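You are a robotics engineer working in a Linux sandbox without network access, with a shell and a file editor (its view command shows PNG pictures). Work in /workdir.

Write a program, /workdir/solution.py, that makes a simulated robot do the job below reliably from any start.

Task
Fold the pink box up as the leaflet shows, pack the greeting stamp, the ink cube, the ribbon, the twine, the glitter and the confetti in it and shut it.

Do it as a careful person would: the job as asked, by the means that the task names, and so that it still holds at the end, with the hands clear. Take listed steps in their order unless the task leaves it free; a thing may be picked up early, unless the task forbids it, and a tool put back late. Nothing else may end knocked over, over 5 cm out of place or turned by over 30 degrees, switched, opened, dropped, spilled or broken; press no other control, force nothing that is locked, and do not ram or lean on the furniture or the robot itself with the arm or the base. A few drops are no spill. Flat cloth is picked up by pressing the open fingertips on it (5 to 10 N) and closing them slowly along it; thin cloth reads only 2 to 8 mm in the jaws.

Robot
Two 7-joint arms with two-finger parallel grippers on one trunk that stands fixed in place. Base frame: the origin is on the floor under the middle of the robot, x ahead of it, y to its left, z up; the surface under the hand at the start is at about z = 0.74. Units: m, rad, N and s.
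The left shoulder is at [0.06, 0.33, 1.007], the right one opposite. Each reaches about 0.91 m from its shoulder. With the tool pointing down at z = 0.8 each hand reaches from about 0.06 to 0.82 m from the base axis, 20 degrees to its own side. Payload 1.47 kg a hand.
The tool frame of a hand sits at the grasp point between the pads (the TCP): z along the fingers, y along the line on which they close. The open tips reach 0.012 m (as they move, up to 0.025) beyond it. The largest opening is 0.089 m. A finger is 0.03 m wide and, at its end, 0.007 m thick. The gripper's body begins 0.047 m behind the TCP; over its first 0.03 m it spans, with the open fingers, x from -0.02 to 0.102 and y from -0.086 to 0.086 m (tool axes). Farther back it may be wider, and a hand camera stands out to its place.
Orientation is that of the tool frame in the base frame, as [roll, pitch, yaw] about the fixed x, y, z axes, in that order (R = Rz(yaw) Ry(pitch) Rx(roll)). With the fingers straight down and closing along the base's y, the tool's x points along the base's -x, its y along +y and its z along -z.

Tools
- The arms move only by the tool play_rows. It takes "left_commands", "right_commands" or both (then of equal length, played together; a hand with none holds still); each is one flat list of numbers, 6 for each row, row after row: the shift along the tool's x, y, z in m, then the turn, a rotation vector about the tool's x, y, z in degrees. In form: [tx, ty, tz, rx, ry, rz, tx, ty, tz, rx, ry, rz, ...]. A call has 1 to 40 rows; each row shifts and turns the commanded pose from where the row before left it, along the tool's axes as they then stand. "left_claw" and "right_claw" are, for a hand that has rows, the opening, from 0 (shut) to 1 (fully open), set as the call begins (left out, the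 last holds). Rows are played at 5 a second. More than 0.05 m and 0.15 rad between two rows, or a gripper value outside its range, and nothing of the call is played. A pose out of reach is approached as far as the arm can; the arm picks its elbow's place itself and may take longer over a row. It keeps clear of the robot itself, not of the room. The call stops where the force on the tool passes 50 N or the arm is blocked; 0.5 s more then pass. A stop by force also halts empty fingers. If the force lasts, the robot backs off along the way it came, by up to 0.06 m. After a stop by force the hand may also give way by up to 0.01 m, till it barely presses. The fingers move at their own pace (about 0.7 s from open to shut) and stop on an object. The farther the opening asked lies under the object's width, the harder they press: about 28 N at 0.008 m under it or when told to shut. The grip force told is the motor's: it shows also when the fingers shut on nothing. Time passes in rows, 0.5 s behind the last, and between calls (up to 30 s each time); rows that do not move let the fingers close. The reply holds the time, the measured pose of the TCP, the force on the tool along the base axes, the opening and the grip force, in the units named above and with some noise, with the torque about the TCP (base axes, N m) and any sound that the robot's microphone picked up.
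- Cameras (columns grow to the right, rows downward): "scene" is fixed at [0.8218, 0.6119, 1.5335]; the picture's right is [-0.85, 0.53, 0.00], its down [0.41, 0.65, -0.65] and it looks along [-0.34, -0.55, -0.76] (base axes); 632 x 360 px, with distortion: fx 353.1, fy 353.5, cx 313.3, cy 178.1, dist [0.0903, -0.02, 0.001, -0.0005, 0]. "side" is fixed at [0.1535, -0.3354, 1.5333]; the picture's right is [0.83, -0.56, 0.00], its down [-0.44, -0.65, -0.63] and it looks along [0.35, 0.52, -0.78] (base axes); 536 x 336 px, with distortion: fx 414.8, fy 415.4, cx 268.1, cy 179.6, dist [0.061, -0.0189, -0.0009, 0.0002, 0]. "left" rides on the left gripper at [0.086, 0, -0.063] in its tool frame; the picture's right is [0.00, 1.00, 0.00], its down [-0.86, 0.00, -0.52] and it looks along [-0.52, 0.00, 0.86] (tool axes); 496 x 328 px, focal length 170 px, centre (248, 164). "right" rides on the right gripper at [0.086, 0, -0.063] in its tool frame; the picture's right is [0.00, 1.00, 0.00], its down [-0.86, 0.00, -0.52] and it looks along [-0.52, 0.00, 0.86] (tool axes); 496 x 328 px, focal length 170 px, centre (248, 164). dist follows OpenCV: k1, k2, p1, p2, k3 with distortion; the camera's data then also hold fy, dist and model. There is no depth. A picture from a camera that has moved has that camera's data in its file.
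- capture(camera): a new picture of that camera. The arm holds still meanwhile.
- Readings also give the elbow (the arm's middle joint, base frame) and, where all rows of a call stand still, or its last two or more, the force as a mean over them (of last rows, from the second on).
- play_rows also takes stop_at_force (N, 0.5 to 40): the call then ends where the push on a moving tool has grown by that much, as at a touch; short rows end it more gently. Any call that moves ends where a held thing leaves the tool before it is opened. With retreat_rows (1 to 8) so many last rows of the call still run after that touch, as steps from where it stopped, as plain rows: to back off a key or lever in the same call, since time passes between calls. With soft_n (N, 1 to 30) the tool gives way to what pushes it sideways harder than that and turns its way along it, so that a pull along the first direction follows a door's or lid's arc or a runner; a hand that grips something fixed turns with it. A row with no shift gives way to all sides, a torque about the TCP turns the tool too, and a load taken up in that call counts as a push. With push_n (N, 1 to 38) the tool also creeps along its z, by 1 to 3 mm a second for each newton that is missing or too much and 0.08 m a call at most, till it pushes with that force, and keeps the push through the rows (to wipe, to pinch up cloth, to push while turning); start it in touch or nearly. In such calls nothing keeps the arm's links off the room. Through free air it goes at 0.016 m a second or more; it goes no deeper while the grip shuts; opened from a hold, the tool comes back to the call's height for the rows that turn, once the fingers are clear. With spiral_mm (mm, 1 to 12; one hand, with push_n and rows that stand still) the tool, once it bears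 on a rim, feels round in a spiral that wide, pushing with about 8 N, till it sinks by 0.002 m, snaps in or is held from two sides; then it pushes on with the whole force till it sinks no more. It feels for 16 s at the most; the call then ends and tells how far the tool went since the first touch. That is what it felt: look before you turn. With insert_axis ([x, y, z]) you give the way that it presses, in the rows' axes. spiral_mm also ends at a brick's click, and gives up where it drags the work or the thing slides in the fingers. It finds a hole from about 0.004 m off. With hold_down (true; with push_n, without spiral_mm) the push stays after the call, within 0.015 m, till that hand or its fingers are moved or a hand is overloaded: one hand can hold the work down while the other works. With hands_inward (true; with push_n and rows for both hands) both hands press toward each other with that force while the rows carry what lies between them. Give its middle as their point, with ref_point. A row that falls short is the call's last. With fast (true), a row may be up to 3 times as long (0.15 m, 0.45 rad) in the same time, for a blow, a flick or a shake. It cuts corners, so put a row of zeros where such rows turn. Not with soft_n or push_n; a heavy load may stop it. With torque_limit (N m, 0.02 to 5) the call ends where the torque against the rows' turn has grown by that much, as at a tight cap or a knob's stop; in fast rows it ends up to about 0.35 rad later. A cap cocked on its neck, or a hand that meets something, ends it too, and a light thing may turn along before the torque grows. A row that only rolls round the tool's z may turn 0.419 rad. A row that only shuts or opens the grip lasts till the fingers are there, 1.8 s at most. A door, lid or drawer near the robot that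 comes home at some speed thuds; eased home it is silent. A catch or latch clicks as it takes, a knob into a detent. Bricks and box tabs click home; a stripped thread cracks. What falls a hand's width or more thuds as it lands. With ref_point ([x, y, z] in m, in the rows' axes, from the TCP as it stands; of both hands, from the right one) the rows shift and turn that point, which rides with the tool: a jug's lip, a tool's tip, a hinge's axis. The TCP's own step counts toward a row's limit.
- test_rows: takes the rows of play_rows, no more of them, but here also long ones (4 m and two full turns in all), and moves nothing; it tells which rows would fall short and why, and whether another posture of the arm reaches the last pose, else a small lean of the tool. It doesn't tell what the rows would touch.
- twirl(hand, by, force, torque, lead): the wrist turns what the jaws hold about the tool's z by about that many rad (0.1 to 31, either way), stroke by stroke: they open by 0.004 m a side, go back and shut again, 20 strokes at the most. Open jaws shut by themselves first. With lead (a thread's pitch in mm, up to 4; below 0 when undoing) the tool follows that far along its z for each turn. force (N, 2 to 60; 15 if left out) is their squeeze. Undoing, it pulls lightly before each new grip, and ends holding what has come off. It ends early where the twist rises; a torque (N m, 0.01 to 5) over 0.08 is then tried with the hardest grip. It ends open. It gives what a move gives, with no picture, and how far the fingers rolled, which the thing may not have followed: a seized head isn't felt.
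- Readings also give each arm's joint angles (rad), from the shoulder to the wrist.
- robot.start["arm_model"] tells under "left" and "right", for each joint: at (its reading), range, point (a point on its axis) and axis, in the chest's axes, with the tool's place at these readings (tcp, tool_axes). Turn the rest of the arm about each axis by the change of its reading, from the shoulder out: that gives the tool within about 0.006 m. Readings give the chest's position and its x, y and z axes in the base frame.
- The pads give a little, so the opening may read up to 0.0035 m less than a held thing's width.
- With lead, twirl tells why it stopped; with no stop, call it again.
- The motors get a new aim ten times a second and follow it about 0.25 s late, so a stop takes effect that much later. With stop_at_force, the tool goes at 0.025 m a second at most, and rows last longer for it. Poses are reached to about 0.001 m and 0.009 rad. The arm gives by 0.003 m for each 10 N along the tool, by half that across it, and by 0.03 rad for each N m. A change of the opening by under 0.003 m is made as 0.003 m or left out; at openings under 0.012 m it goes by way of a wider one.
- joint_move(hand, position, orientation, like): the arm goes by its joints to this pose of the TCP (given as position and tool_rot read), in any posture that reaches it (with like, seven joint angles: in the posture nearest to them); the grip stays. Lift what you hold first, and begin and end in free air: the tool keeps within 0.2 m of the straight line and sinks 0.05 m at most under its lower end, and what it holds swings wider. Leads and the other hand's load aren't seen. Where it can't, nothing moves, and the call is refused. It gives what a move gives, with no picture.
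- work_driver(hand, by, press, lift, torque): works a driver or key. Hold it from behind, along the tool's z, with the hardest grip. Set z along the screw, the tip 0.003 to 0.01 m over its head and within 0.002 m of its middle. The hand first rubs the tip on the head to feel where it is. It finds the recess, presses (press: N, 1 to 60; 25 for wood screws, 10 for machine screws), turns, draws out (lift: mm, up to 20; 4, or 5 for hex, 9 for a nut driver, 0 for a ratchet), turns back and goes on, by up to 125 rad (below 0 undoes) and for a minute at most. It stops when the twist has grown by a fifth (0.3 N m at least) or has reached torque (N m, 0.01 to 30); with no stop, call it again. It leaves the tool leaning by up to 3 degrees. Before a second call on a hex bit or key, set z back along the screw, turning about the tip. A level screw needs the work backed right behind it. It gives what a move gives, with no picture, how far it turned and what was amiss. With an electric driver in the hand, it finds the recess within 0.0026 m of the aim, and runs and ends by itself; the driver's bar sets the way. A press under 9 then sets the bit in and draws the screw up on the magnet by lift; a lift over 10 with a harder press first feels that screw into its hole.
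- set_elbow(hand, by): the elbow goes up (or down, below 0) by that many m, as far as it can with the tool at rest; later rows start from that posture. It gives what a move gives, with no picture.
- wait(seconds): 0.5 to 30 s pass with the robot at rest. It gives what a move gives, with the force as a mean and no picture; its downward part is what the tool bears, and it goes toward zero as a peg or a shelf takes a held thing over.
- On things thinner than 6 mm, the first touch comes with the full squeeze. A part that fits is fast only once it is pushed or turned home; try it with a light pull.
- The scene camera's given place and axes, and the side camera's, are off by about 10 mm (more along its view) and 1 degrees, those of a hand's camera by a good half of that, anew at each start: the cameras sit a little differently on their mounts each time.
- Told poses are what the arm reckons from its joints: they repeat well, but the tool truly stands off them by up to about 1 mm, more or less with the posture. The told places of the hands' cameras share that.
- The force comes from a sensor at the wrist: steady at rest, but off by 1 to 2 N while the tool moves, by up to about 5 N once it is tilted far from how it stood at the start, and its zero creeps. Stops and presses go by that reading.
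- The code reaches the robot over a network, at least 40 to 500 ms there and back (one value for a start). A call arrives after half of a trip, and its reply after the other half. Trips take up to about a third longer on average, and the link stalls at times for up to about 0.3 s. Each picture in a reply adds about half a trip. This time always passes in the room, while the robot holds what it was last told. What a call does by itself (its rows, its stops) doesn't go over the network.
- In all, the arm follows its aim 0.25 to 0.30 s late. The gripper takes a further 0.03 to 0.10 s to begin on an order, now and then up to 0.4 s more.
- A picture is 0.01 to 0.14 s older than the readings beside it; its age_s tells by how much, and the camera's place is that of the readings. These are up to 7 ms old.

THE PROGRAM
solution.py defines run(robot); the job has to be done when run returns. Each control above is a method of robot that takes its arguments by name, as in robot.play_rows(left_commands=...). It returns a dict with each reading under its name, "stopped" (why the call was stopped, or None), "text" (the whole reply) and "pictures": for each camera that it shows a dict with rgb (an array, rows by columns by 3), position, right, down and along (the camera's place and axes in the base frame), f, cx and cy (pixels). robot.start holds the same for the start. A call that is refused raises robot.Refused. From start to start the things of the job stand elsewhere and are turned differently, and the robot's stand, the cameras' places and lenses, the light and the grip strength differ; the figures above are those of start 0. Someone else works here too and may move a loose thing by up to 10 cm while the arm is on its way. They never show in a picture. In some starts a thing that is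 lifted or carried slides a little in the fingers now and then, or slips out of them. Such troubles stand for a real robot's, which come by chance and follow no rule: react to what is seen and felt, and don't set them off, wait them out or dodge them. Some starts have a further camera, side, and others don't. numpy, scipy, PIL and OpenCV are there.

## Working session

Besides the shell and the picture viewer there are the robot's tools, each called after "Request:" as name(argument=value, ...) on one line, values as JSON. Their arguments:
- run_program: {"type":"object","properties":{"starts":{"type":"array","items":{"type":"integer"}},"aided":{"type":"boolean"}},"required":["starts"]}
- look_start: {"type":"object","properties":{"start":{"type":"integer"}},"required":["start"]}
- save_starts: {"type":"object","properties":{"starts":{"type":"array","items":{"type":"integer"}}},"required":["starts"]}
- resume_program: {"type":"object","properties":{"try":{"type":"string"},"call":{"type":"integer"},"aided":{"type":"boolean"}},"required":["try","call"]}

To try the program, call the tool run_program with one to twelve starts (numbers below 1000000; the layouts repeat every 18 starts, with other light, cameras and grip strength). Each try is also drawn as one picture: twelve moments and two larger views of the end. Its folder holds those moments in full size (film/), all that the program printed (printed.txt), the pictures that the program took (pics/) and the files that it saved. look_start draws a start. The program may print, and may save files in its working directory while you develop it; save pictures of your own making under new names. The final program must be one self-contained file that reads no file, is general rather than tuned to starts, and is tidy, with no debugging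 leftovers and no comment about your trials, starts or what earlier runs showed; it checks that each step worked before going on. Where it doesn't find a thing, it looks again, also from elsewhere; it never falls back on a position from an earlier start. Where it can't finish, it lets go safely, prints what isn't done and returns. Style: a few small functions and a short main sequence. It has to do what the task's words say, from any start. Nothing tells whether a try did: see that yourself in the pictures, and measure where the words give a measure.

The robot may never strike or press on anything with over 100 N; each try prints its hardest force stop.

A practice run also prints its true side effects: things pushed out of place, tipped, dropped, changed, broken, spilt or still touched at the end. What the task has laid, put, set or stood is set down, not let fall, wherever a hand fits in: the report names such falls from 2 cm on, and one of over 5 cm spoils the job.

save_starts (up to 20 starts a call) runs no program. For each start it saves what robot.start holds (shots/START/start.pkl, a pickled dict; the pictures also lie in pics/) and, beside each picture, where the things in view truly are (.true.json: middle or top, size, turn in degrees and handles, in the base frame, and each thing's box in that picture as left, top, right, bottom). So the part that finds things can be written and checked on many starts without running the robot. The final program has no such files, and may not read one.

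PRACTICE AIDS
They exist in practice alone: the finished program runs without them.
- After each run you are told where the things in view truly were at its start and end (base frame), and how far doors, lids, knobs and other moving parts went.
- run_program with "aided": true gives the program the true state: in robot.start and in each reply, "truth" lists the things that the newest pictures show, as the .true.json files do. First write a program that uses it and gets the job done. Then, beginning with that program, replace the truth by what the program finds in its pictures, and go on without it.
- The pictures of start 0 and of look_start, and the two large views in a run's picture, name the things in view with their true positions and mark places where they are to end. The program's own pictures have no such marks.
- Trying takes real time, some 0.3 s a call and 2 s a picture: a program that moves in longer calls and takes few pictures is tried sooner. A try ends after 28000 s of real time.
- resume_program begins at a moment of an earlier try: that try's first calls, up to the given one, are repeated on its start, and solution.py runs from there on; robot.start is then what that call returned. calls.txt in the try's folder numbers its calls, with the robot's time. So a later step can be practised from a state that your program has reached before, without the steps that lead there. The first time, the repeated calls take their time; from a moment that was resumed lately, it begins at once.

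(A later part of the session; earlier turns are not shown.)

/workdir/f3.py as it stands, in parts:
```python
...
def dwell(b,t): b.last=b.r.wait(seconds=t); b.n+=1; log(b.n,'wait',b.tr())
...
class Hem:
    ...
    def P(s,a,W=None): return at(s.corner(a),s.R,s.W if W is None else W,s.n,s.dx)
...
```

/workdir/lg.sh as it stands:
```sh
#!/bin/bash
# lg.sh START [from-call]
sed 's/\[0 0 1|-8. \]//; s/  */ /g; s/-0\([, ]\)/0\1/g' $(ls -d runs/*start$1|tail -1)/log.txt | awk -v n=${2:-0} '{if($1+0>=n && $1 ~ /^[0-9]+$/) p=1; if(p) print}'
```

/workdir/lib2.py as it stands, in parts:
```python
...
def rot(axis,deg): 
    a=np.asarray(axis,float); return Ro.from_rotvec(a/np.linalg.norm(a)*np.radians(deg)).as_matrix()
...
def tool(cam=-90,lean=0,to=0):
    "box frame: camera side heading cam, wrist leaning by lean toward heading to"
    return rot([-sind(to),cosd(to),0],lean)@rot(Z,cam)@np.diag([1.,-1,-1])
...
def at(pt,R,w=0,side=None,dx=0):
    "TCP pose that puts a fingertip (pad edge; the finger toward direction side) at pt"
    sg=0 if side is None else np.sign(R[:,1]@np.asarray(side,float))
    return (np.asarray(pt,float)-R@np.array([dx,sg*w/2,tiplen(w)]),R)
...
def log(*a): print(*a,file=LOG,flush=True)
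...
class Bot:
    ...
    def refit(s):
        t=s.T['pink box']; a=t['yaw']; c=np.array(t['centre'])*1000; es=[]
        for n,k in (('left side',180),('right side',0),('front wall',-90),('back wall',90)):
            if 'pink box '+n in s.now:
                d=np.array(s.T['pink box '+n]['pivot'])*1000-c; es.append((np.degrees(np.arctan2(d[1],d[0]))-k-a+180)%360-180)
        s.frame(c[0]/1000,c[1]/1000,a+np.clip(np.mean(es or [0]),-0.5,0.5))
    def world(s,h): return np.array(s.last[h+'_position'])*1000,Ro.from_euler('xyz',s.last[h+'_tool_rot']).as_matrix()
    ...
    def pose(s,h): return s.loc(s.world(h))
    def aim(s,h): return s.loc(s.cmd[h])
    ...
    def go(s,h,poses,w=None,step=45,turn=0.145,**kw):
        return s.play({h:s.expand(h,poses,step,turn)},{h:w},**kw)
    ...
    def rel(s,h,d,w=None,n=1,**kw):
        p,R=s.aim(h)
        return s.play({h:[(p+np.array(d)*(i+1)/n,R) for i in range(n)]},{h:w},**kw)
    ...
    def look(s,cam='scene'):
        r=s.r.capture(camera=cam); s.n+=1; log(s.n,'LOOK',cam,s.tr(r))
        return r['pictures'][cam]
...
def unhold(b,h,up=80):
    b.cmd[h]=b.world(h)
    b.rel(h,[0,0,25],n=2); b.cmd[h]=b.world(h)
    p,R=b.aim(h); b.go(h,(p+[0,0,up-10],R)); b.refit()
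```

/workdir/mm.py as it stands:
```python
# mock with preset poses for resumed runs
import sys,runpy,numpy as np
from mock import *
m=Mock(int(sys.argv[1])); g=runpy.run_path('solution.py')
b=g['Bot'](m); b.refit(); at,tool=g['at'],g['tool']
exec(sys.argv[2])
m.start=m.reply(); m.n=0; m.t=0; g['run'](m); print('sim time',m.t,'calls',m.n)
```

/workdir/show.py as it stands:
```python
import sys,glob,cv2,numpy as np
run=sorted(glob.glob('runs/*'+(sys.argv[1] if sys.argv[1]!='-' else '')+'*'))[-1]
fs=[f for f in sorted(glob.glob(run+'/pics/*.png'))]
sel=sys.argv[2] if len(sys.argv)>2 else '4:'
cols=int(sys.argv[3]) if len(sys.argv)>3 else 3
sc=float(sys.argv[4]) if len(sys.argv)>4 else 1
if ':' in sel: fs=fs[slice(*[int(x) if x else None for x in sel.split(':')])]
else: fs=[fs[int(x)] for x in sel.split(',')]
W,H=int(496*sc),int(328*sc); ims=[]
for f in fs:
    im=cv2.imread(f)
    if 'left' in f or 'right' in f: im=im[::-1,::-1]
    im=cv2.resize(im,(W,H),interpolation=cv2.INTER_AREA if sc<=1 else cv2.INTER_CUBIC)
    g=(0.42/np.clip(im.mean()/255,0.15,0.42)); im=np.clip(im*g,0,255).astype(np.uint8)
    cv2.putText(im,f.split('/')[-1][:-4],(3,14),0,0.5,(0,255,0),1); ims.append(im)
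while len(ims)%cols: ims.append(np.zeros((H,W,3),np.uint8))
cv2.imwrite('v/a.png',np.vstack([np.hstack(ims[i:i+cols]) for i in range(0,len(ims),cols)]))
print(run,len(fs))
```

View /workdir/start0/pics/000_scene.png

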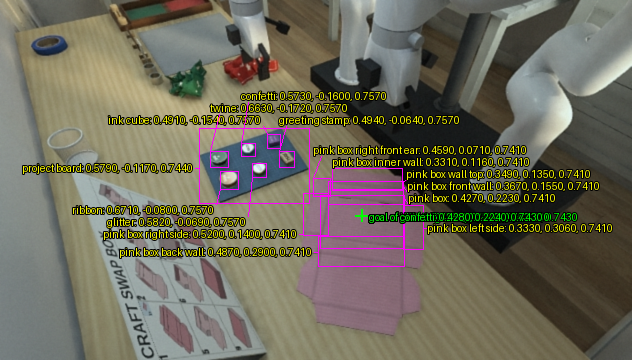

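```bash
cd /workdir; sed 's/\[0 0 1|-8. \]//; s/  */ /g' runs/021_start22/log.txt | cut -c1-220; grep -n "def front" -A32 runs/021_start22/solution.py; cat runs/021_start22/printed.txt | head -30
```

```text
55 L -106,-2,14 F0,1,-0 w36 lfe=49 ls=75 rfe=50 rs=75 
55 R 105,-4,15 F-0,-0,0 w36 lfe=49 ls=75 rfe=50 rs=75 
56 L -102,-2,14 F-1,1,0 w12 [1 -0 1|-88 ] lfe=49 ls=82 rfe=50 rs=87 
56 R 101,-4,15 F1,0,0 w12 [1 -0 1|-88 ] lfe=49 ls=82 rfe=50 rs=87 
57 L -102,-2,9 e-1,1,7 F-1,1,-0 w12 [1 1 1|-88 ] lfe=49 ls=83 rfe=50 rs=86 STOP 
58 L -102,-3,9 F-2,3,-0 w3 [0 0 2|-88 ] lfe=49 ls=90 rfe=50 rs=90 
58 R 101,-4,15 F2,-1,0 w3 [0 0 2|-88 ] lfe=49 ls=90 rfe=50 rs=90 
59 L -103,-3,10 F-4,2,2 w3 [-1 1 2|-88 ] fw=14 lfe=79 ls=90 rfe=80 rs=90 
59 R 101,-4,16 e-1,-1,2 F5,-2,3 w3 [-1 1 2|-88 ] fw=14 lfe=79 ls=90 rfe=80 rs=90 
60 R 100,-3,16 F0,0,0 w40 [1 -0 2|-88 1] fw=14 lfe=78 ls=89 rfe=50 rs=75 
61 R 100,-4,95 F-0,0,0 w40 [1 -0 2|-88 1] fw=14 lfe=78 ls=89 rfe=50 rs=75 
62 L -101,-3,9 e1,0,12 F-1,-4,26 w3 [1 -0 1|-88 ] fw=14 lfe=78 ls=89 rfe=50 rs=75 
63 L -101,-3,8 e1,0,12 F-1,-4,28 w3 [1 -0 1|-88 ] fw=14 lfe=78 ls=89 rfe=50 rs=75 
64 R 59,-201,131 F-0,0,0 w40 [0 1 1|-88 ] fw=14 iw=1 lfe=78 ls=90 rfe=50 wt=1 
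65 R 38,-187,8 F-0,0,0 w0 [0 1 1|-88 ] fw=14 iw=1 lfe=79 ls=90 rfe=50 wt=1 
66 R 39,-74,84 F1,-1,0 w0 [0 3 4|-87 2] fw=85 iw=5 lfe=89 ls=91 rfe=87 wt=6 
67 R 38,-38,70 e-2,-3,2 F1,-6,4 w0 [-1 5 1|-87 ] fw=91 iw=12 lfe=90 ls=90 rfe=109 rs=66 wt=44 
68 R 36,-28,55 e-3,-1,6 F0,-3,7 w0 [-1 6 1|-87 ] fw=91 iw=12 lfe=90 ls=90 rfe=108 rs=87 wt=77 
69 R 36,-27,45 e-3,1,7 F-0,-1,7 w0 [-1 6 1|-87 ] fw=91 iw=12 lfe=90 ls=90 rfe=92 rs=90 wt=97 
70 R 36,-27,38 e-4,5,11 F1,1,12 w0 [-1 6 1|-87 ] fw=91 iw=25 lfe=90 ls=90 rfe=90 rs=90 wt=99 
71 wait [-1 6 1|-87 ] fw=90 iw=27 lfe=90 ls=90 rfe=90 rs=90 wt=99
72 LOOK scene [-1 6 1|-87 ] fw=90 iw=27 lfe=90 ls=90 rfe=90 rs=90 wt=99
73 R 38,-102,97 F-0,0,0 w0 [-1 5 1|-87 ] fw=50 iw=12 lfe=87 ls=90 rfe=75 wt=56 
74 R 38,-115,50 F-0,0,-0 w46 [-1 5 1|-87 ] fw=50 iw=12 lfe=87 ls=90 rfe=75 wt=56 
75 LOOK right [-1 5 1|-87 ] fw=50 iw=12 lfe=87 ls=90 rfe=75 wt=56
76 R 39,-75,49 F0,-1,3 w47 [-1 5 1|-87 ] fw=76 iw=12 lfe=89 ls=90 rfe=96 rs=72 wt=64 
77 R 38,-52,47 e-1,-1,3 F-1,-2,5 w47 [-1 5 1|-87 ] fw=91 iw=12 lfe=90 ls=90 rfe=117 rs=78 wt=65 
78 LOOK right [-1 5 1|-87 ] fw=90 iw=12 lfe=90 ls=90 rfe=117 rs=78 wt=65
79 R 38,-45,43 e-1,0,3 F-1,-1,3 w48 [-1 5 1|-87 ] fw=90 iw=15 lfe=90 ls=90 rfe=110 rs=89 wt=80 
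80 R 38,-45,35 e-2,2,4 F-0,1,5 w43 [-1 5 1|-87 ] fw=89 iw=20 lfe=90 ls=90 rfe=90 rs=90 wt=96 
81 R 38,-46,29 e-1,4,8 F1,2,10 w38 [-1 5 1|-87 ] fw=89 iw=40 lfe=90 ls=90 rfe=90 rs=90 wt=98 
82 LOOK right [-1 5 1|-87 ] fw=89 iw=41 lfe=90 ls=90 rfe=90 rs=90 wt=98
83 R 38,-51,19 e-1,3,4 F-1,3,2 w25 [-1 5 1|-87 ] fw=89 iw=59 lfe=90 ls=90 rfe=90 rs=90 wt=97 
84 R 39,-53,17 e-1,6,6 F1,5,7 w23 [0 4 1|-88 ] fw=89 iw=63 lfe=90 ls=90 rfe=90 rs=90 wt=96 
85 R 38,-55,17 e-1,8,7 F-0,8,7 w22 [0 3 1|-88 ] fw=89 iw=67 lfe=90 ls=90 rfe=90 rs=90 wt=93 
86 R 39,-54,18 e-1,9,8 F-0,3,1 w30 [0 3 1|-88 ] fw=88 iw=60 lfe=90 ls=90 rfe=90 rs=90 wt=91 
87 R 39,-64,100 F-0,0,-0 w30 [0 1 1|-89 ] fw=51 iw=35 lfe=87 ls=90 rfe=75 rs=75 wt=57 
88 LOOK right [0 1 1|-89 ] fw=51 iw=35 lfe=87 ls=90 rfe=75 rs=75 wt=57
89 LOOK left [0 1 1|-89 ] fw=51 iw=35 lfe=87 ls=90 rfe=75 rs=75 wt=57
174:def front(b,x=15):
175-    h='right'; T=lambda lam: rot(X,lam)@tool(0,12,0); R=T(15)
176-    push=lambda y,z: at([x,y-7,z],R,0,None,-15)
177-    def fold(a,lam=15,r=38):
178-        k=1.5+7*abs(cosd(a+lam)); return at([x,-66.6+r*sind(a)-k*cosd(a),48.7+r*cosd(a)+k*sind(a)],R,0,None,-15)
179-    b.go(h,[push(-180,90),push(-180,10)],w=0)
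180-    b.go(h,[push(-162,10),push(-140,36),push(-120,56),push(-95,76),fold(0)],step=12)
181-    b.go(h,[fold(a) for a in range(0,61,10)])
182-    b.go(h,[fold(a) for a in range(70,91,10)])
183-    b.go(h,[fold(a) for a in range(100,111,10)])
184-    b.go(h,[fold(a) for a in range(120,131,10)]); dwell(b,2); b.look('scene')
185-    b.go(h,[fold(a) for a in range(110,-1,-22)]+[push(-95,100)])
186-    def pincer(zo,lam,W,y=-68.1): return at([x,y,zo],T(lam),W,-Y,-15)
187-    b.go(h,[pincer(55,35,46,-145),pincer(39,35,46,-135)],w=46); b.look('right')
188-    b.go(h,[pincer(37,35,46,-95)],step=8)
189-    b.go(h,[pincer(34,33,46,-72)],step=8); b.look('right')
190-    b.go(h,[pincer(36,18,46)],w=46,step=5,turn=0.07)
191-    b.go(h,[pincer(30,10,42)],w=42,step=5,turn=0.07)
192-    b.go(h,[pincer(23,4,36)],w=36,step=5,turn=0.07); b.look('right')
193-    b.go(h,[pincer(18,0,27)]*2,w=27)
194-    b.go(h,[pincer(14,0,17)]*2,w=17)
195-    b.go(h,[pincer(13,0,9.6)]*3,w=0)
196-    b.rel(h,[0,0,0],n=2,w=30); b.rel(h,[0,0,90],n=3); b.look(h)
197-def back(b):
198-    b.refit(); EDGE=(0,-68,0); H=(0,66.6,1.5)
199-    g=at([0,-63.3,14],tool(180),9)
200-    b.go('left',[(g[0]+70*Z,g[1]),g],w=35); b.go('left',[g]*3,w=0)
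201-    tray=lambda pose,k: (lambda q:(q[0]+50*k*Z,q[1]))(about(pose,EDGE,X,18*k))
202-    up=at([77,66.6,1.5+190-66.6],tool(180,72,0),3)
203-    lid=lambda beta,k,d=0: tray(about((up[0]-d*up[1][:,2],up[1]),H,X,beta-90),k)
204-    b.go('right',[at([200,60,150],tool(90,20,0)),lid(0,1,90)],w=50)
205-    b.go('left',[tray(g,k) for k in (.3,.6,1)])
206-    b.look('right')
```

```bash
cd /workdir; python3 show.py 021_start22 0:6 3 1
```

```text
runs/021_start22 6
```

View /workdir/v/a.png

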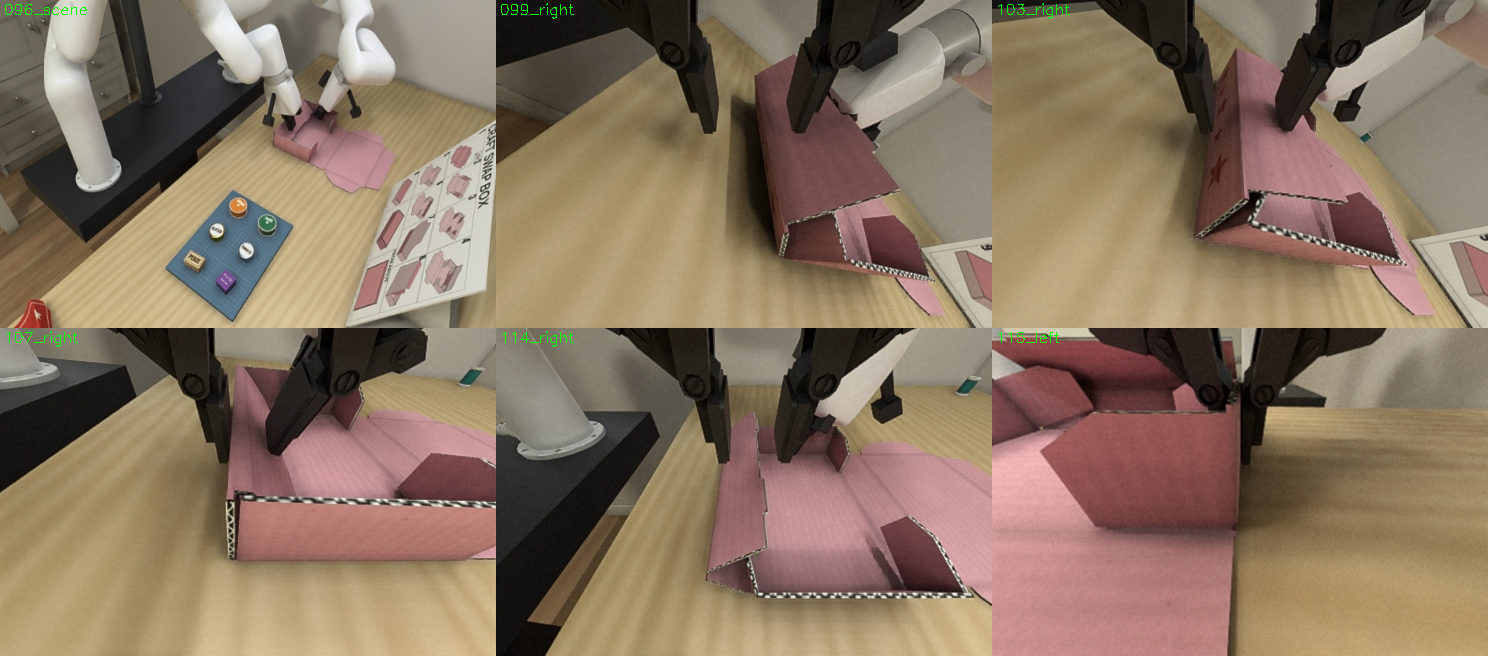

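```bash
cd /workdir; cat > m.py <<'E'
def run(robot):
    b=Bot(robot,70)
    try:
        b.refit(); h='right'; x=15
        T=lambda lam: rot(X,lam)@tool(0,2,0)
        def C(y,z,lam):
            R=T(lam); return at(np.array([x,y,z])+7*rot(X,lam)@Y,R)
        b.go(h,C(-44,12,-4),step=4,turn=0.06)
        b.go(h,C(-45,5,-12),step=3,turn=0.06)
        b.go(h,C(-48,1,-16),step=3,turn=0.06); b.look(h)
        for y in (-52,-56,-60,-64,-68):
            b.go(h,C(y,2,-18),step=2)
        b.look(h)
        b.rel(h,[0,15,5],n=3); b.rel(h,[0,0,80],n=2); b.look(h)
    except Abort: log('ABORT')
E
cat lib2.py f3.py m.py > solution.py
```

```text
(no output)
```

Request:
resume_program(try="023_start22", call=70, aided=true)

```text
start 22: the program ran to its end; ended at 163 s after 13 calls; force stops 0; side effects: swap box is still touched; swap box left side is still touched; picture: runs/024_start22/film.png
truly, at the start (base frame, m): pink box middle [0.463, 0.192, 0.741], turned -88.0 degrees; greeting stamp middle [0.481, -0.356, 0.757], turned 9.0 degrees; pink box inside top [0.465, 0.192, 0.743], turned -88.0 degrees; ink cube middle [0.571, -0.346, 0.757], turned -5.0 degrees; ribbon middle [0.472, -0.178, 0.757], turned -6.0 degrees; twine middle [0.564, -0.173, 0.757], turned 12.0 degrees; glitter middle [0.474, -0.268, 0.757], turned 10.0 degrees; confetti middle [0.566, -0.263, 0.757], turned -4.0 degrees; pink box right side middle [0.468, 0.067, 0.741], turned to 0.0 degrees (shut 90.0, open 0.0); pink box right back ear middle [0.557, 0.07, 0.741], turned to 0.0 degrees (shut 90.0, open 0.0); pink box back wall middle [0.554, 0.195, 0.741], turned to -0.0 degrees (shut 90.0, open 0.0); pink box right front ear middle [0.375, 0.064, 0.741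], turned to -0.0 degrees (shut 90.0, open 0.0); pink box front wall middle [0.373, 0.189, 0.741], turned to -0.0 degrees (shut 90.0, open 0.0); pink box right lid wing middle [0.645, 0.084, 0.741], turned to 0.0 degrees (shut 90.0, open 0.0); pink box wall top middle [0.346, 0.188, 0.741], turned to -0.0 degrees (shut 90.0, open 0.0); pink box lid middle [0.639, 0.198, 0.741], turned to -0.0 degrees (shut 90.0, open 0.0)
truly, at the end (base frame, m): pink box middle [0.458, 0.188, 0.741], turned -90.0 degrees; greeting stamp middle [0.481, -0.356, 0.757], turned 9.0 degrees; pink box inside top [0.46, 0.188, 0.743], turned -90.0 degrees; ink cube middle [0.571, -0.346, 0.757], turned -5.0 degrees; ribbon middle [0.472, -0.178, 0.757], turned -6.0 degrees; twine middle [0.564, -0.173, 0.757], turned 12.0 degrees; glitter middle [0.474, -0.268, 0.757], turned 10.0 degrees; confetti middle [0.566, -0.263, 0.757], turned -4.0 degrees; pink box left side middle [0.458, 0.29, 0.765], turned to 89.8 degrees (shut 90.0, open 0.0); pink box inner wall middle [0.381, 0.189, 0.798], turned to 36.0 degrees (shut 90.0, open 0.0); pink box left back ear middle [0.522, 0.263, 0.765], turned to 89.3 degrees (shut 90.0, open 0.0); pink box left front ear middle [0.393, 0.261, 0.765], turned to 87.0 degrees (shut 90.0, open 0.0); pink box wall top middle [0.362, 0.189, 0.781], turned to 56.9 degrees (shut 90.0, open 0.0); pink box front wall middle [0.376, 0.189, 0.76], turned to 49.6 degrees (shut 90.0, open 0.0); pink box right front ear middle [0.387, 0.108, 0.772], turned to 74.4 degrees (shut 90.0, open 0.0); pink box right side middle [0.458, 0.08, 0.764], turned to 74.3 degrees (shut 90.0, open 0.0)
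truly, parts that move: pink box right side turns from 90 (shut) to 0 (open) degrees: 0 at the start, 0 to 90.3 on the way, 74.3 at the end; pink box right back ear turns from 90 (shut) to 0 (open) degrees: 0 at the start, 0 to 0 on the way, 0 at the end; pink box back wall turns from 90 (shut) to 0 (open) degrees: -0 at the start, -0 to 0.3 on the way, 0.3 at the end; pink box right front ear turns from 90 (shut) to 0 (open) degrees: -0 at the start, -0 to 103 on the way, 74.4 at the end; pink box front wall turns from 90 (shut) to 0 (open) degrees: -0 at the start, -0 to 90.6 on the way, 49.6 at the end; pink box right lid wing turns from 90 (shut) to 0 (open) degrees: 0 at the start, 0 to 0 on the way, 0 at the end; pink box wall top turns from 90 (shut) to 0 (open) degrees: -0 at the start, -0 to 98.5 on the way, 56.9 at the end; pink box lid turns from 90 (shut) to 0 (open) degrees: -0 at the start, -0 to -0 on the way, -0 at the end
```

```bash
cd /workdir; ./lg.sh 22; python3 show.py - 0: 3 1
```

```text
71 R 15,-35,13 e0,2,1 F0,6,9 w0 fw=90 iw=59 lbe=89 lfe=90 ls=90 rfe=90 rs=90 wt=98 
72 R 16,-34,6 e1,4,3 F-1,8,10 w0 fw=89 iw=60 lbe=89 lfe=90 ls=90 rfe=90 rs=90 wt=98 
73 R 16,-35,4 e1,6,5 F0,10,13 w0 [0 -1 1|-88 ] fw=89 iw=61 lbe=89 lfe=90 ls=90 rfe=90 rs=90 wt=97 
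74 LOOK right [0 -1 1|-88 ] fw=89 iw=61 lbe=89 lfe=90 ls=90 rfe=90 rs=90 wt=97
75 R 16,-38,4 e1,7,4 F-3,12,10 w0 [1 -2 1|-89 ] fw=89 iw=62 lbe=89 lfe=90 ls=90 rfe=90 rs=90 wt=97 
76 R 16,-39,4 e1,9,4 F-3,15,10 w0 [1 -4 1|-89 ] fw=89 iw=62 lbe=89 lfe=90 ls=90 rfe=90 rs=90 wt=97 
77 R 16,-42,4 e1,11,4 F-3,17,9 w0 [2 -6 1|-90 ] fw=89 iw=62 lbe=89 lfe=90 ls=90 rfe=90 rs=90 wt=96 
78 R 16,-45,4 e1,12,4 F-5,19,8 w0 [3 -8 1|-91 ] fw=89 iw=63 lbe=89 lfe=90 ls=90 rfe=90 rs=90 wt=96 
79 R 15,-48,4 e1,13,4 F-5,20,8 w0 [3 -11 1|-92 ] fw=89 iw=64 lbe=89 lfe=90 ls=90 rfe=90 rs=90 wt=96 
80 LOOK right [3 -11 1|-92 ] fw=89 iw=64 lbe=89 lfe=90 ls=90 rfe=90 rs=90 wt=95
81 R 15,-49,4 e0,-2,-1 F1,2,8 w0 [3 -11 1|-92 ] fw=89 iw=64 lbe=89 lfe=90 ls=90 rfe=90 rs=90 wt=95 
82 R 16,-52,77 e1,-5,-7 F0,0,1 w0 [2 -6 1|-90 ] fw=50 iw=36 lbe=89 lfe=87 ls=90 rfe=74 rs=74 wt=57 
83 LOOK right [2 -6 1|-90 ] fw=50 iw=36 lbe=89 lfe=87 ls=90 rfe=74 rs=74 wt=57
runs/024_start22 3
```

```bash
cd /workdir
cat > m.py <<'E'
def run(robot):
    b=Bot(robot,73)
    try:
        b.refit(); h='right'
        b.rel(h,[0,0,-6],n=2); R=b.aim(h)[1]
        b.rel(h,[0,0,0],n=3,push_n=25,hold_down=True,insert_axis=[float(v) for v in R.T@-Z])
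        h='left'; b.cmd[h]=b.world(h)
        b.rel(h,[0,0,3],n=2,w=30); b.rel(h,[0,0,70],n=2); b.refit()
        R=tool(180,8,180); P=lambda y,z,W: at([-66,y,z],R,W,-Y,15)
        b.go(h,P(-73,80,46),w=46)
        b.go(h,[P(-73,14,46),P(-73,8,46)]); b.go(h,P(-73,-2,46),stop_at_force=2,step=1.5)
        z=b.pose(h)[0][2]-P(-73,0,46)[0][2]+0.3; log('z',z)
        b.go(h,[P(-68.1,z,27)]*2,w=27); b.look(h)
        b.go(h,[P(-68.1,z,22)]*2,w=22)
        unhold(b,'right'); b.look('right')
        b.go(h,[P(-68.1,z,9.6)]*4,w=0); b.look(h); b.look('right')
        b.rel(h,[0,0,0],n=2,w=30); b.rel(h,[0,0,80],n=2); b.look(h)
    except Abort: log('ABORT')
E
cat lib2.py f3.py m.py > solution.py; python3 mm.py 22 "b.jump('left',at([-101,-3,8],tool(90,22,90)),[-0.5,1.1,1.0,1.4,2.4,-1.4,-2.5]); b.jump('right',at([15,-35,4],rot(X,-16)@tool(0,2,0)),[1.1,0.7,-0.1,1.6,0.1,0.8,2.4])"; python3 -c "
exec(open('lib2.py').read()); R=tool(180,8,180); print(R@[15,0,0])"
```

```text
   joint_move left [-0.5  1.2  1.   1.5  2.4 -1.4 -2.5] err 0
[-14.9   0.   -2.1]Traceback (most recent call last):
  File "/workdir/mm.py", line 6, in <module>
    exec(sys.argv[2])
    ~~~~^^^^^^^^^^^^^
  File "<string>", line 1, in <module>
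NameError: name 'rot' is not defined
```

```bash
cd /workdir; sed -i "s/at,tool=g\['at'\],g\['tool'\]/at,tool,rot,X,Y,Z=[g[k] for k in 'at tool rot X Y Z'.split()]/" mm.py; python3 mm.py 22 "b.jump('left',at([-101,-3,8],tool(90,22,90)),[-0.5,1.1,1.0,1.4,2.4,-1.4,-2.5]); b.jump('right',at([15,-35,4],rot(X,-16)@tool(0,2,0)),[1.1,0.7,-0.1,1.6,0.1,0.8,2.4])"; grep " q " log.txt; grep -h " q " runs/019_start22/log.txt runs/021_start22/log.txt; python3 - <<'E'
import pickle,numpy as np
s=pickle.load(open('/workdir/shots/22/start.pkl','rb'))
for h in ('left','right'): print(np.round(s['arm_model'][h]['range'],2).tolist())
E
```

```text
   joint_move left [-0.5  1.2  1.   1.5  2.4 -1.4 -2.5] err 0
   joint_move right [ 0.9  0.9 -0.   1.2  0.3  1.2  2.3] err 0
   !! call 1: hands -2 ik 0 bodyz 30 
   !! call 2: hands -2 ik 0 bodyz 30 
   !! call 5: hands 0 ik 0 bodyz 111 
   !! call 6: hands 1 ik 0 bodyz 56 
   !! call 7: hands 1 ik 0 bodyz 48 
   !! call 8: hands 1 ik 0 bodyz 55 
   !! call 10: hands 1 ik 0 bodyz 55 
   !! call 11: hands 3 ik 0 bodyz 42 
   !! call 12: hands 9 ik 0 bodyz 90 
   !! call 14: hands 13 ik 0 bodyz 56 
   !! call 17: hands 13 ik 0 bodyz 55 
   !! call 18: hands 3 ik 0 bodyz 95 
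sim time 19.499999999999986 calls 19
   q [[-0.5, 1.2, 1.0, 1.5, 2.4, -1.4, -2.5], [-1.3, -0.6, 1.0, 2.1, 0.5, 1.4, 2.6]]
   q [[-0.5, 1.2, 1.0, 1.5, 2.4, -1.4, -2.5], [0.9, 0.9, -0.0, 1.2, 0.3, 1.2, 2.3]]
   q [[-0.4, -0.2, 0.3, 2.3, 0.1, 1.1, -0.1], [-1.3, -0.6, 1.0, 2.1, 0.5, 1.4, 2.6]]
   q [[-0.4, -0.2, 0.3, 2.3, 0.1, 1.1, -0.1], [0.1, 0.5, 0.9, 1.6, -0.4, 1.3, 2.6]]
   q [[-0.6, -0.3, 0.5, 2.9, 1.6, 0.6, -1.7], [-0.1, 0.4, 0.8, 2.2, -2.0, 0.2, 2.1]]
   q [[-0.6, -0.3, 1.1, 2.8, 2.2, -0.0, -1.6], [0.2, 0.4, 0.8, 2.1, -1.3, 0.8, 1.9]]
[[-3.05, 3.05], [-2.02, 2.06], [-3.05, 3.05], [-0.05, 3.16], [-3.05, 3.05], [-1.66, 3.11], [-3.05, 3.05]]
[[-3.05, 3.05], [-2.02, 2.06], [-3.05, 3.05], [-0.05, 3.16], [-3.05, 3.05], [-1.66, 3.11], [-3.05, 3.05]]
```

```bash
cd /workdir; sed -i 's/at(\[-66,y,z\]/at([-81,y,z]/' m.py; cat lib2.py f3.py m.py > solution.py; python3 mm.py 22 "m.w={'left':3,'right':0}; b.jump('left',at([-101,-3,8],tool(90,22,90)),[-0.5,1.1,1.0,1.4,2.4,-1.4,-2.5]); b.jump('right',at([15,-35,4],rot(X,-16)@tool(0,2,0)),[1.1,0.7,-0.1,1.6,0.1,0.8,2.4])"
```

```text
   joint_move left [-0.5  1.2  1.   1.5  2.4 -1.4 -2.5] err 0
   joint_move right [ 0.9  0.9 -0.   1.2  0.3  1.2  2.3] err 0
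   !! call 5: hands 6 ik 0 bodyz 111 
sim time 19.499999999999986 calls 19
```

Request:
resume_program(try="024_start22", call=73, aided=true)

```text
start 22: the program ran to its end; ended at 170 s after 14 calls; force stops 0; side effects: swap box is still touched; swap box front is still touched; swap box inner is still touched; picture: runs/025_start22/film.png
truly, at the start (base frame, m): pink box middle [0.463, 0.192, 0.741], turned -88.0 degrees; greeting stamp middle [0.481, -0.356, 0.757], turned 9.0 degrees; pink box inside top [0.465, 0.192, 0.743], turned -88.0 degrees; ink cube middle [0.571, -0.346, 0.757], turned -5.0 degrees; ribbon middle [0.472, -0.178, 0.757], turned -6.0 degrees; twine middle [0.564, -0.173, 0.757], turned 12.0 degrees; glitter middle [0.474, -0.268, 0.757], turned 10.0 degrees; confetti middle [0.566, -0.263, 0.757], turned -4.0 degrees; pink box right side middle [0.468, 0.067, 0.741], turned to 0.0 degrees (shut 90.0, open 0.0); pink box right back ear middle [0.557, 0.07, 0.741], turned to 0.0 degrees (shut 90.0, open 0.0); pink box back wall middle [0.554, 0.195, 0.741], turned to -0.0 degrees (shut 90.0, open 0.0); pink box right front ear middle [0.375, 0.064, 0.741], turned to -0.0 degrees (shut 90.0, open 0.0); pink box front wall middle [0.373, 0.189, 0.741], turned to -0.0 degrees (shut 90.0, open 0.0); pink box right lid wing middle [0.645, 0.084, 0.741], turned to 0.0 degrees (shut 90.0, open 0.0); pink box wall top middle [0.346, 0.188, 0.741], turned to -0.0 degrees (shut 90.0, open 0.0); pink box lid middle [0.639, 0.198, 0.741], turned to -0.0 degrees (shut 90.0, open 0.0)
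truly, at the end (base frame, m): pink box middle [0.46, 0.189, 0.741], turned -89.0 degrees; greeting stamp middle [0.481, -0.356, 0.757], turned 9.0 degrees; pink box inside top [0.462, 0.189, 0.743], turned -89.0 degrees; ink cube middle [0.571, -0.346, 0.757], turned -5.0 degrees; ribbon middle [0.472, -0.178, 0.757], turned -6.0 degrees; twine middle [0.564, -0.173, 0.757], turned 12.0 degrees; glitter middle [0.474, -0.268, 0.757], turned 10.0 degrees; confetti middle [0.566, -0.263, 0.757], turned -4.0 degrees; pink box inner wall middle [0.407, 0.188, 0.767], turned to 70.5 degrees (shut 90.0, open 0.0); pink box wall top middle [0.396, 0.188, 0.789], turned to 90.7 degrees (shut 90.0, open 0.0); pink box front wall middle [0.393, 0.188, 0.765], turned to 88.7 degrees (shut 90.0, open 0.0); pink box right front ear middle [0.398, 0.116, 0.765], turned to 89.5 degrees (shut 90.0, open 0.0); pink box left side middle [0.459, 0.291, 0.765], turned to 89.2 degrees (shut 90.0, open 0.0); pink box right side middle [0.461, 0.087, 0.765], turned to 89.2 degrees (shut 90.0, open 0.0); pink box right back ear middle [0.523, 0.114, 0.765], turned to 92.1 degrees (shut 90.0, open 0.0); pink box left back ear middle [0.523, 0.265, 0.765], turned to 89.3 degrees (shut 90.0, open 0.0)
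truly, parts that move: pink box right side turns from 90 (shut) to 0 (open) degrees: 0 at the start, 0 to 90.3 on the way, 89.2 at the end; pink box right back ear turns from 90 (shut) to 0 (open) degrees: 0 at the start, 0 to 92.1 on the way, 92.1 at the end; pink box back wall turns from 90 (shut) to 0 (open) degrees: -0 at the start, -0 to 0.1 on the way, 0.1 at the end; pink box right front ear turns from 90 (shut) to 0 (open) degrees: -0 at the start, -0 to 89.6 on the way, 89.5 at the end; pink box front wall turns from 90 (shut) to 0 (open) degrees: -0 at the start, -0 to 90 on the way, 88.7 at the end; pink box right lid wing turns from 90 (shut) to 0 (open) degrees: 0 at the start, 0 to 0 on the way, 0 at the end; pink box wall top turns from 90 (shut) to 0 (open) degrees: -0 at the start, -0 to 98.2 on the way, 90.7 at the end; pink box lid turns from 90 (shut) to 0 (open) degrees: -0 at the start, -0 to -0 on the way, -0 at the end
```

```bash
cd /workdir; ./lg.sh 22; python3 show.py - 0: 3 1
```

```text
74 R 16,-35,4 e0,0,6 F3,6,22 w0 fw=89 iw=61 lbe=89 ls=90 rbe=92 rfe=90 rs=90 wt=97 
75 R 16,-35,3 e0,-1,5 F5,5,25 w0 fw=89 iw=61 lbe=89 ls=90 rbe=92 rfe=90 rs=90 wt=97 
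76 L -104,-5,5 e-3,-1,-6 F-3,-1,16 w31 fw=89 iw=62 lbe=89 ls=90 rbe=92 rfe=90 rs=90 wt=97 
77 L -103,-6,68 e-2,-2,-12 F0,1,0 w30 fw=89 iw=62 lbe=89 ls=90 rbe=92 rfe=90 rs=90 wt=97 
78 L -68,-52,69 e-1,-2,-13 F0,1,0 w46 fw=89 iw=62 ls=90 rbe=92 rfe=90 rs=90 wt=97 
79 L -67,-48,2 e-1,1,-8 F-1,2,12 w48 fw=89 iw=62 lbe=89 ls=90 rbe=92 rfe=90 rs=90 wt=97 
80 L -67,-48,3 e0,1,3 F-1,0,3 w46 fw=89 iw=62 lbe=89 ls=90 rbe=92 rfe=90 rs=90 wt=97 STOP 
z 1.1063215730825668
81 L -66,-55,5 F-1,-1,2 w27 fw=89 iw=67 lbe=89 ls=89 rbe=92 rfe=90 rs=89 wt=92 
82 LOOK left fw=89 iw=67 lbe=89 ls=89 rbe=92 rfe=90 rs=89 wt=92
83 L -66,-57,5 F0,0,6 w25 fw=89 iw=70 lbe=89 ls=89 rbe=92 rfe=90 rs=89 wt=91 
84 R 18,-42,9 e2,-6,-19 F0,4,0 w0 [1 -3 1|-89 ] fw=89 iw=70 lbe=89 ls=89 rbe=92 rfe=90 rs=89 wt=91 
85 R 18,-42,10 e0,0,-69 F0,3,0 w0 [1 -3 1|-89 ] fw=89 iw=70 lbe=89 ls=89 rbe=92 rfe=90 rs=89 wt=91 right hand out of reach, approached as far as the arm can: row 1 (row 1: the arm would meet the other arm; short by 0.034 m and 0.0 rad)
 q [[-0.8, 0.8, 1.3, 2.3, 2.2, -0.8, -0.5], [0.9, 0.9, -0.0, 1.3, 0.2, 1.2, 2.3]]
86 LOOK scene [1 -3 1|-89 ] fw=89 iw=70 lbe=89 ls=89 rbe=92 rfe=90 rs=89 wt=91
87 LOOK right [1 -3 1|-89 ] fw=89 iw=70 lbe=89 ls=89 rbe=92 rfe=90 rs=89 wt=91
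ABORT
runs/025_start22 3
```

```bash
cd /workdir; cat > m.py <<'E'
def run(robot):
    b=Bot(robot,83)
    try:
        b.refit(); h='left'
        log(b.last.get('left_finger_force'))
        for w in (17,12,7,3,0):
            b.rel(h,[0,-0.5,0],n=3,w=w); log('grip',b.last['left_finger_force'])
        b.look(h)
    except Abort: log('ABORT')
E
cat lib2.py f3.py m.py > solution.py
```

```text
(no output)
```

Request:
resume_program(try="025_start22", call=83, aided=true)

```text
start 22: the program ran to its end; ended at 176 s after 6 calls; force stops 0; side effects: swap box is still touched; swap box front is still touched; swap box inner is still touched; picture: runs/026_start22/film.png
truly, at the start (base frame, m): pink box middle [0.463, 0.192, 0.741], turned -88.0 degrees; greeting stamp middle [0.481, -0.356, 0.757], turned 9.0 degrees; pink box inside top [0.465, 0.192, 0.743], turned -88.0 degrees; ink cube middle [0.571, -0.346, 0.757], turned -5.0 degrees; ribbon middle [0.472, -0.178, 0.757], turned -6.0 degrees; twine middle [0.564, -0.173, 0.757], turned 12.0 degrees; glitter middle [0.474, -0.268, 0.757], turned 10.0 degrees; confetti middle [0.566, -0.263, 0.757], turned -4.0 degrees; pink box right side middle [0.468, 0.067, 0.741], turned to 0.0 degrees (shut 90.0, open 0.0); pink box right back ear middle [0.557, 0.07, 0.741], turned to 0.0 degrees (shut 90.0, open 0.0); pink box back wall middle [0.554, 0.195, 0.741], turned to -0.0 degrees (shut 90.0, open 0.0); pink box right front ear middle [0.375, 0.064, 0.741], turned to -0.0 degrees (shut 90.0, open 0.0); pink box front wall middle [0.373, 0.189, 0.741], turned to -0.0 degrees (shut 90.0, open 0.0); pink box right lid wing middle [0.645, 0.084, 0.741], turned to 0.0 degrees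 (shut 90.0, open 0.0); pink box wall top middle [0.346, 0.188, 0.741], turned to -0.0 degrees (shut 90.0, open 0.0); pink box lid middle [0.639, 0.198, 0.741], turned to -0.0 degrees (shut 90.0, open 0.0)
truly, at the end (base frame, m): pink box middle [0.463, 0.191, 0.741], turned -88.0 degrees; greeting stamp middle [0.481, -0.356, 0.757], turned 9.0 degrees; pink box inside top [0.465, 0.191, 0.743], turned -88.0 degrees; ink cube middle [0.571, -0.346, 0.757], turned -5.0 degrees; ribbon middle [0.472, -0.178, 0.757], turned -6.0 degrees; twine middle [0.564, -0.173, 0.757], turned 12.0 degrees; glitter middle [0.474, -0.268, 0.757], turned 10.0 degrees; confetti middle [0.566, -0.263, 0.757], turned -4.0 degrees; pink box left front ear middle [0.397, 0.262, 0.766], turned to 89.7 degrees (shut 90.0, open 0.0); pink box inner wall middle [0.403, 0.189, 0.767], turned to 108.3 degrees (shut 90.0, open 0.0); pink box front wall middle [0.397, 0.189, 0.765], turned to 90.2 degrees (shut 90.0, open 0.0); pink box wall top middle [0.4, 0.189, 0.79], turned to 71.9 degrees (shut 90.0, open 0.0); pink box right front ear middle [0.402, 0.116, 0.766], turned to 89.7 degrees (shut 90.0, open 0.0); pink box left side middle [0.46, 0.293, 0.765], turned to 88.4 degrees (shut 90.0, open 0.0); pink box right side middle [0.466, 0.088, 0.765], turned to 88.4 degrees (shut 90.0, open 0.0); pink box right back ear middle [0.528, 0.117, 0.766], turned to 92.1 degrees (shut 90.0, open 0.0)
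truly, parts that move: pink box right side turns from 90 (shut) to 0 (open) degrees: 0 at the start, 0 to 90.3 on the way, 88.4 at the end; pink box right back ear turns from 90 (shut) to 0 (open) degrees: 0 at the start, 0 to 92.1 on the way, 92.1 at the end; pink box back wall turns from 90 (shut) to 0 (open) degrees: -0 at the start, -0 to 0.1 on the way, 0.1 at the end; pink box right front ear turns from 90 (shut) to 0 (open) degrees: -0 at the start, -0 to 89.9 on the way, 89.7 at the end; pink box front wall turns from 90 (shut) to 0 (open) degrees: -0 at the start, -0 to 90.2 on the way, 90.2 at the end; pink box right lid wing turns from 90 (shut) to 0 (open) degrees: 0 at the start, 0 to 0 on the way, 0 at the end; pink box wall top turns from 90 (shut) to 0 (open) degrees: -0 at the start, -0 to 98.2 on the way, 71.9 at the end; pink box lid turns from 90 (shut) to 0 (open) degrees: -0 at the start, -0 to -0 on the way, -0 at the end
```

```bash
cd /workdir; ./lg.sh 22; python3 show.py - 0: 2 1.5
```

```text
84 L -66,-58,5 F-1,-3,9 w22 fw=89 iw=80 lbe=89 ls=89 rbe=92 rfe=90 rs=89 wt=84 
grip 15.8
85 L -66,-60,5 e0,-3,0 F1,-5,9 w16 fw=89 iw=98 ls=88 rbe=92 rfe=90 rs=88 wt=73 
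grip 16.7
86 L -66,-63,5 e0,-4,0 F0,-9,8 w11 fw=90 iw=108 ls=88 rbe=92 rfe=90 rs=88 wt=70 
grip 14.8
87 L -66,-64,5 e-1,-5,0 F0,-8,8 w9 [-1 0 1|-88 ] fw=90 iw=108 ls=88 rbe=92 rfe=90 rs=88 wt=72 
grip 20.2
88 L -66,-64,5 e-1,-4,0 F0,-8,8 w9 [-1 0 1|-88 ] fw=90 iw=108 ls=88 rbe=92 rfe=90 rs=88 wt=72 
grip 20.1
89 LOOK left [-1 0 1|-88 ] fw=90 iw=108 lfe=90 ls=88 rbe=92 rfe=90 rs=88 wt=72
runs/026_start22 1
```

```bash
cd /workdir; cat > m.py <<'E'
def run(robot):
    b=Bot(robot,88)
    try:
        b.refit(); h='left'
        b.look('right')
        b.rel(h,[0,2,0],n=3,w=14); log(b.last['text'])
        b.rel(h,[0,2,0],n=3,w=20); b.look('right')
        b.rel(h,[0,0,0],n=3,w=40); b.look('right')
    except Abort: log('ABORT')
E
cat lib2.py f3.py m.py > solution.py
```

```text
(no output)
```

Request:
resume_program(try="026_start22", call=88, aided=true)

```text
start 22: the program ran to its end; ended at 185 s after 6 calls; force stops 0; side effects: swap box is still touched; picture: runs/027_start22/film.png
truly, at the start (base frame, m): pink box middle [0.463, 0.192, 0.741], turned -88.0 degrees; greeting stamp middle [0.481, -0.356, 0.757], turned 9.0 degrees; pink box inside top [0.465, 0.192, 0.743], turned -88.0 degrees; ink cube middle [0.571, -0.346, 0.757], turned -5.0 degrees; ribbon middle [0.472, -0.178, 0.757], turned -6.0 degrees; twine middle [0.564, -0.173, 0.757], turned 12.0 degrees; glitter middle [0.474, -0.268, 0.757], turned 10.0 degrees; confetti middle [0.566, -0.263, 0.757], turned -4.0 degrees; pink box right side middle [0.468, 0.067, 0.741], turned to 0.0 degrees (shut 90.0, open 0.0); pink box right back ear middle [0.557, 0.07, 0.741], turned to 0.0 degrees (shut 90.0, open 0.0); pink box back wall middle [0.554, 0.195, 0.741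], turned to -0.0 degrees (shut 90.0, open 0.0); pink box right front ear middle [0.375, 0.064, 0.741], turned to -0.0 degrees (shut 90.0, open 0.0); pink box front wall middle [0.373, 0.189, 0.741], turned to -0.0 degrees (shut 90.0, open 0.0); pink box right lid wing middle [0.645, 0.084, 0.741], turned to 0.0 degrees (shut 90.0, open 0.0); pink box wall top middle [0.346, 0.188, 0.741], turned to -0.0 degrees (shut 90.0, open 0.0); pink box lid middle [0.639, 0.198, 0.741], turned to -0.0 degrees (shut 90.0, open 0.0)
truly, at the end (base frame, m): pink box middle [0.463, 0.191, 0.741], turned -88.0 degrees; greeting stamp middle [0.481, -0.356, 0.757], turned 9.0 degrees; pink box inside top [0.465, 0.191, 0.743], turned -88.0 degrees; ink cube middle [0.571, -0.346, 0.757], turned -5.0 degrees; ribbon middle [0.472, -0.178, 0.757], turned -6.0 degrees; twine middle [0.564, -0.173, 0.757], turned 12.0 degrees; glitter middle [0.474, -0.268, 0.757], turned 10.0 degrees; confetti middle [0.566, -0.263, 0.757], turned -4.0 degrees; pink box inner wall middle [0.403, 0.189, 0.767], turned to 101.7 degrees (shut 90.0, open 0.0); pink box front wall middle [0.396, 0.189, 0.765], turned to 89.5 degrees (shut 90.0, open 0.0); pink box wall top middle [0.4, 0.189, 0.789], turned to 77.3 degrees (shut 90.0, open 0.0); pink box right front ear middle [0.402, 0.116, 0.766], turned to 89.6 degrees (shut 90.0, open 0.0); pink box left side middle [0.46, 0.293, 0.765], turned to 88.6 degrees (shut 90.0, open 0.0); pink box right side middle [0.466, 0.089, 0.765], turned to 88.6 degrees (shut 90.0, open 0.0); pink box right back ear middle [0.527, 0.117, 0.766], turned to 92.1 degrees (shut 90.0, open 0.0); pink box left back ear middle [0.524, 0.268, 0.766], turned to 89.3 degrees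 (shut 90.0, open 0.0)
truly, parts that move: pink box right side turns from 90 (shut) to 0 (open) degrees: 0 at the start, 0 to 89.2 on the way, 88.6 at the end; pink box right back ear turns from 90 (shut) to 0 (open) degrees: 0 at the start, 0 to 92.1 on the way, 92.1 at the end; pink box back wall turns from 90 (shut) to 0 (open) degrees: -0 at the start, -0 to 0.1 on the way, 0.1 at the end; pink box right front ear turns from 90 (shut) to 0 (open) degrees: -0 at the start, -0 to 89.9 on the way, 89.6 at the end; pink box front wall turns from 90 (shut) to 0 (open) degrees: -0 at the start, -0 to 90.2 on the way, 89.5 at the end; pink box right lid wing turns from 90 (shut) to 0 (open) degrees: 0 at the start, 0 to 0 on the way, 0 at the end; pink box wall top turns from 90 (shut) to 0 (open) degrees: -0 at the start, -0 to 91.1 on the way, 77.3 at the end; pink box lid turns from 90 (shut) to 0 (open) degrees: -0 at the start, -0 to -0 on the way, -0 at the end
```

```bash
cd /workdir; ./lg.sh 22; python3 show.py - 0: 3 1
```

```text
89 LOOK right fw=90 iw=108 ls=88 rbe=92 rfe=90 rs=88 wt=72
90 L -65,-61,4 F0,-7,7 w14 fw=90 iw=103 ls=89 rbe=92 rfe=90 rs=89 wt=76 
time_s: 179.0
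left_position: [0.3997, 0.2575, 0.769]
left_tool_rot: [-3.137, 0.138, 1.602]
left_force: [-6.6, -0.5, 7.3]
left_torque: [0.12, -0.01, -0.07]
left_grip_width: 0.0136
left_finger_force: 4.9
left_joint angles: [-0.845, 0.822, 1.278, 2.257, 2.164, -0.812, -0.469]
left_elbow: [0.2471, 0.465, 1.1949]
right_position: [0.435, 0.1733, 0.7664]
right_tool_rot: [2.878, 0.03, -1.534]
right_force: [4.3, -3.8, 25.3]
right_still pressing with: 25
right_torque: [-0.42, 0.04, 0.05]
right_grip_width: 0.0
right_finger_force: 22.4
right_joint angles: [0.864, 0.909, -0.009, 1.255, 0.241, 1.15, 2.271]
right_elbow: [0.2311, -0.13, 1.1451]
left joints allow a turn about the tool's z of: [2.793, -0.349]
chest position: [-0.0005, -0.0003, 1.0069]
chest axes: [[1.0, 0.0, 0.0005], [0.0, 1.0, 0.0003], [-0.0005, -0.0003, 1.0]]
91 L -65,-59,4 F1,-6,6 w21 fw=90 iw=102 lbe=89 ls=89 rbe=92 rfe=90 rs=89 wt=77 
92 LOOK right fw=90 iw=102 lbe=89 ls=89 rbe=92 rfe=90 rs=89 wt=77
93 L -65,-59,6 F0,0,0 w40 fw=90 iw=102 lbe=89 ls=89 rbe=92 rfe=90 rs=89 wt=77 
94 LOOK right fw=90 iw=102 lbe=89 ls=89 rbe=92 rfe=90 rs=89 wt=77
runs/027_start22 3
```

View /workdir/v/a.png

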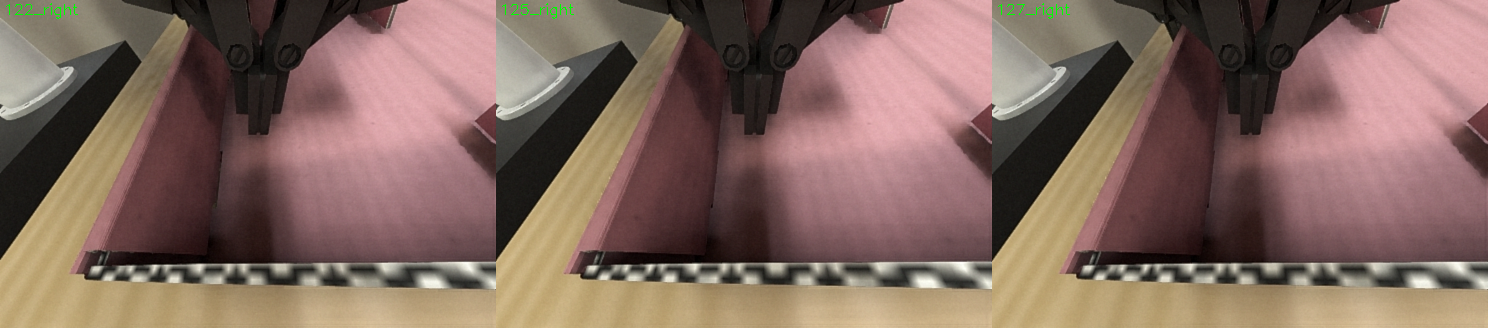

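```bash
cd /workdir; cat runs/026_start22/calls.txt | tail -8; cat runs/026_start22/printed.txt
```

```text
82 165.9 s capture
83 167.2 s play_rows
84 168.8 s play_rows
85 170.8 s play_rows
86 172.7 s play_rows
87 174.3 s play_rows
88 175.7 s play_rows
89 176.0 s capture
```

```bash
cd /workdir; cat > m.py <<'E'
def run(robot):
    b=Bot(robot,93)
    try:
        b.refit(); h='left'
        R=tool(180,8,180); P=lambda z: at([-81,-59,z],R,0,None,15)
        b.rel(h,[0,0,62],n=2); b.go(h,[P(62),P(58)],w=0)
        b.go(h,P(40),stop_at_force=3,step=1.5)
        for k in range(5): b.rel(h,[0,0,-2.5],n=2); 
        b.look('right')
        b.rel(h,[0,0,25],n=2); dwell(b,3); b.look('right')
    except Abort: log('ABORT')
E
cat lib2.py f3.py m.py > solution.py
```

```text
(no output)
```

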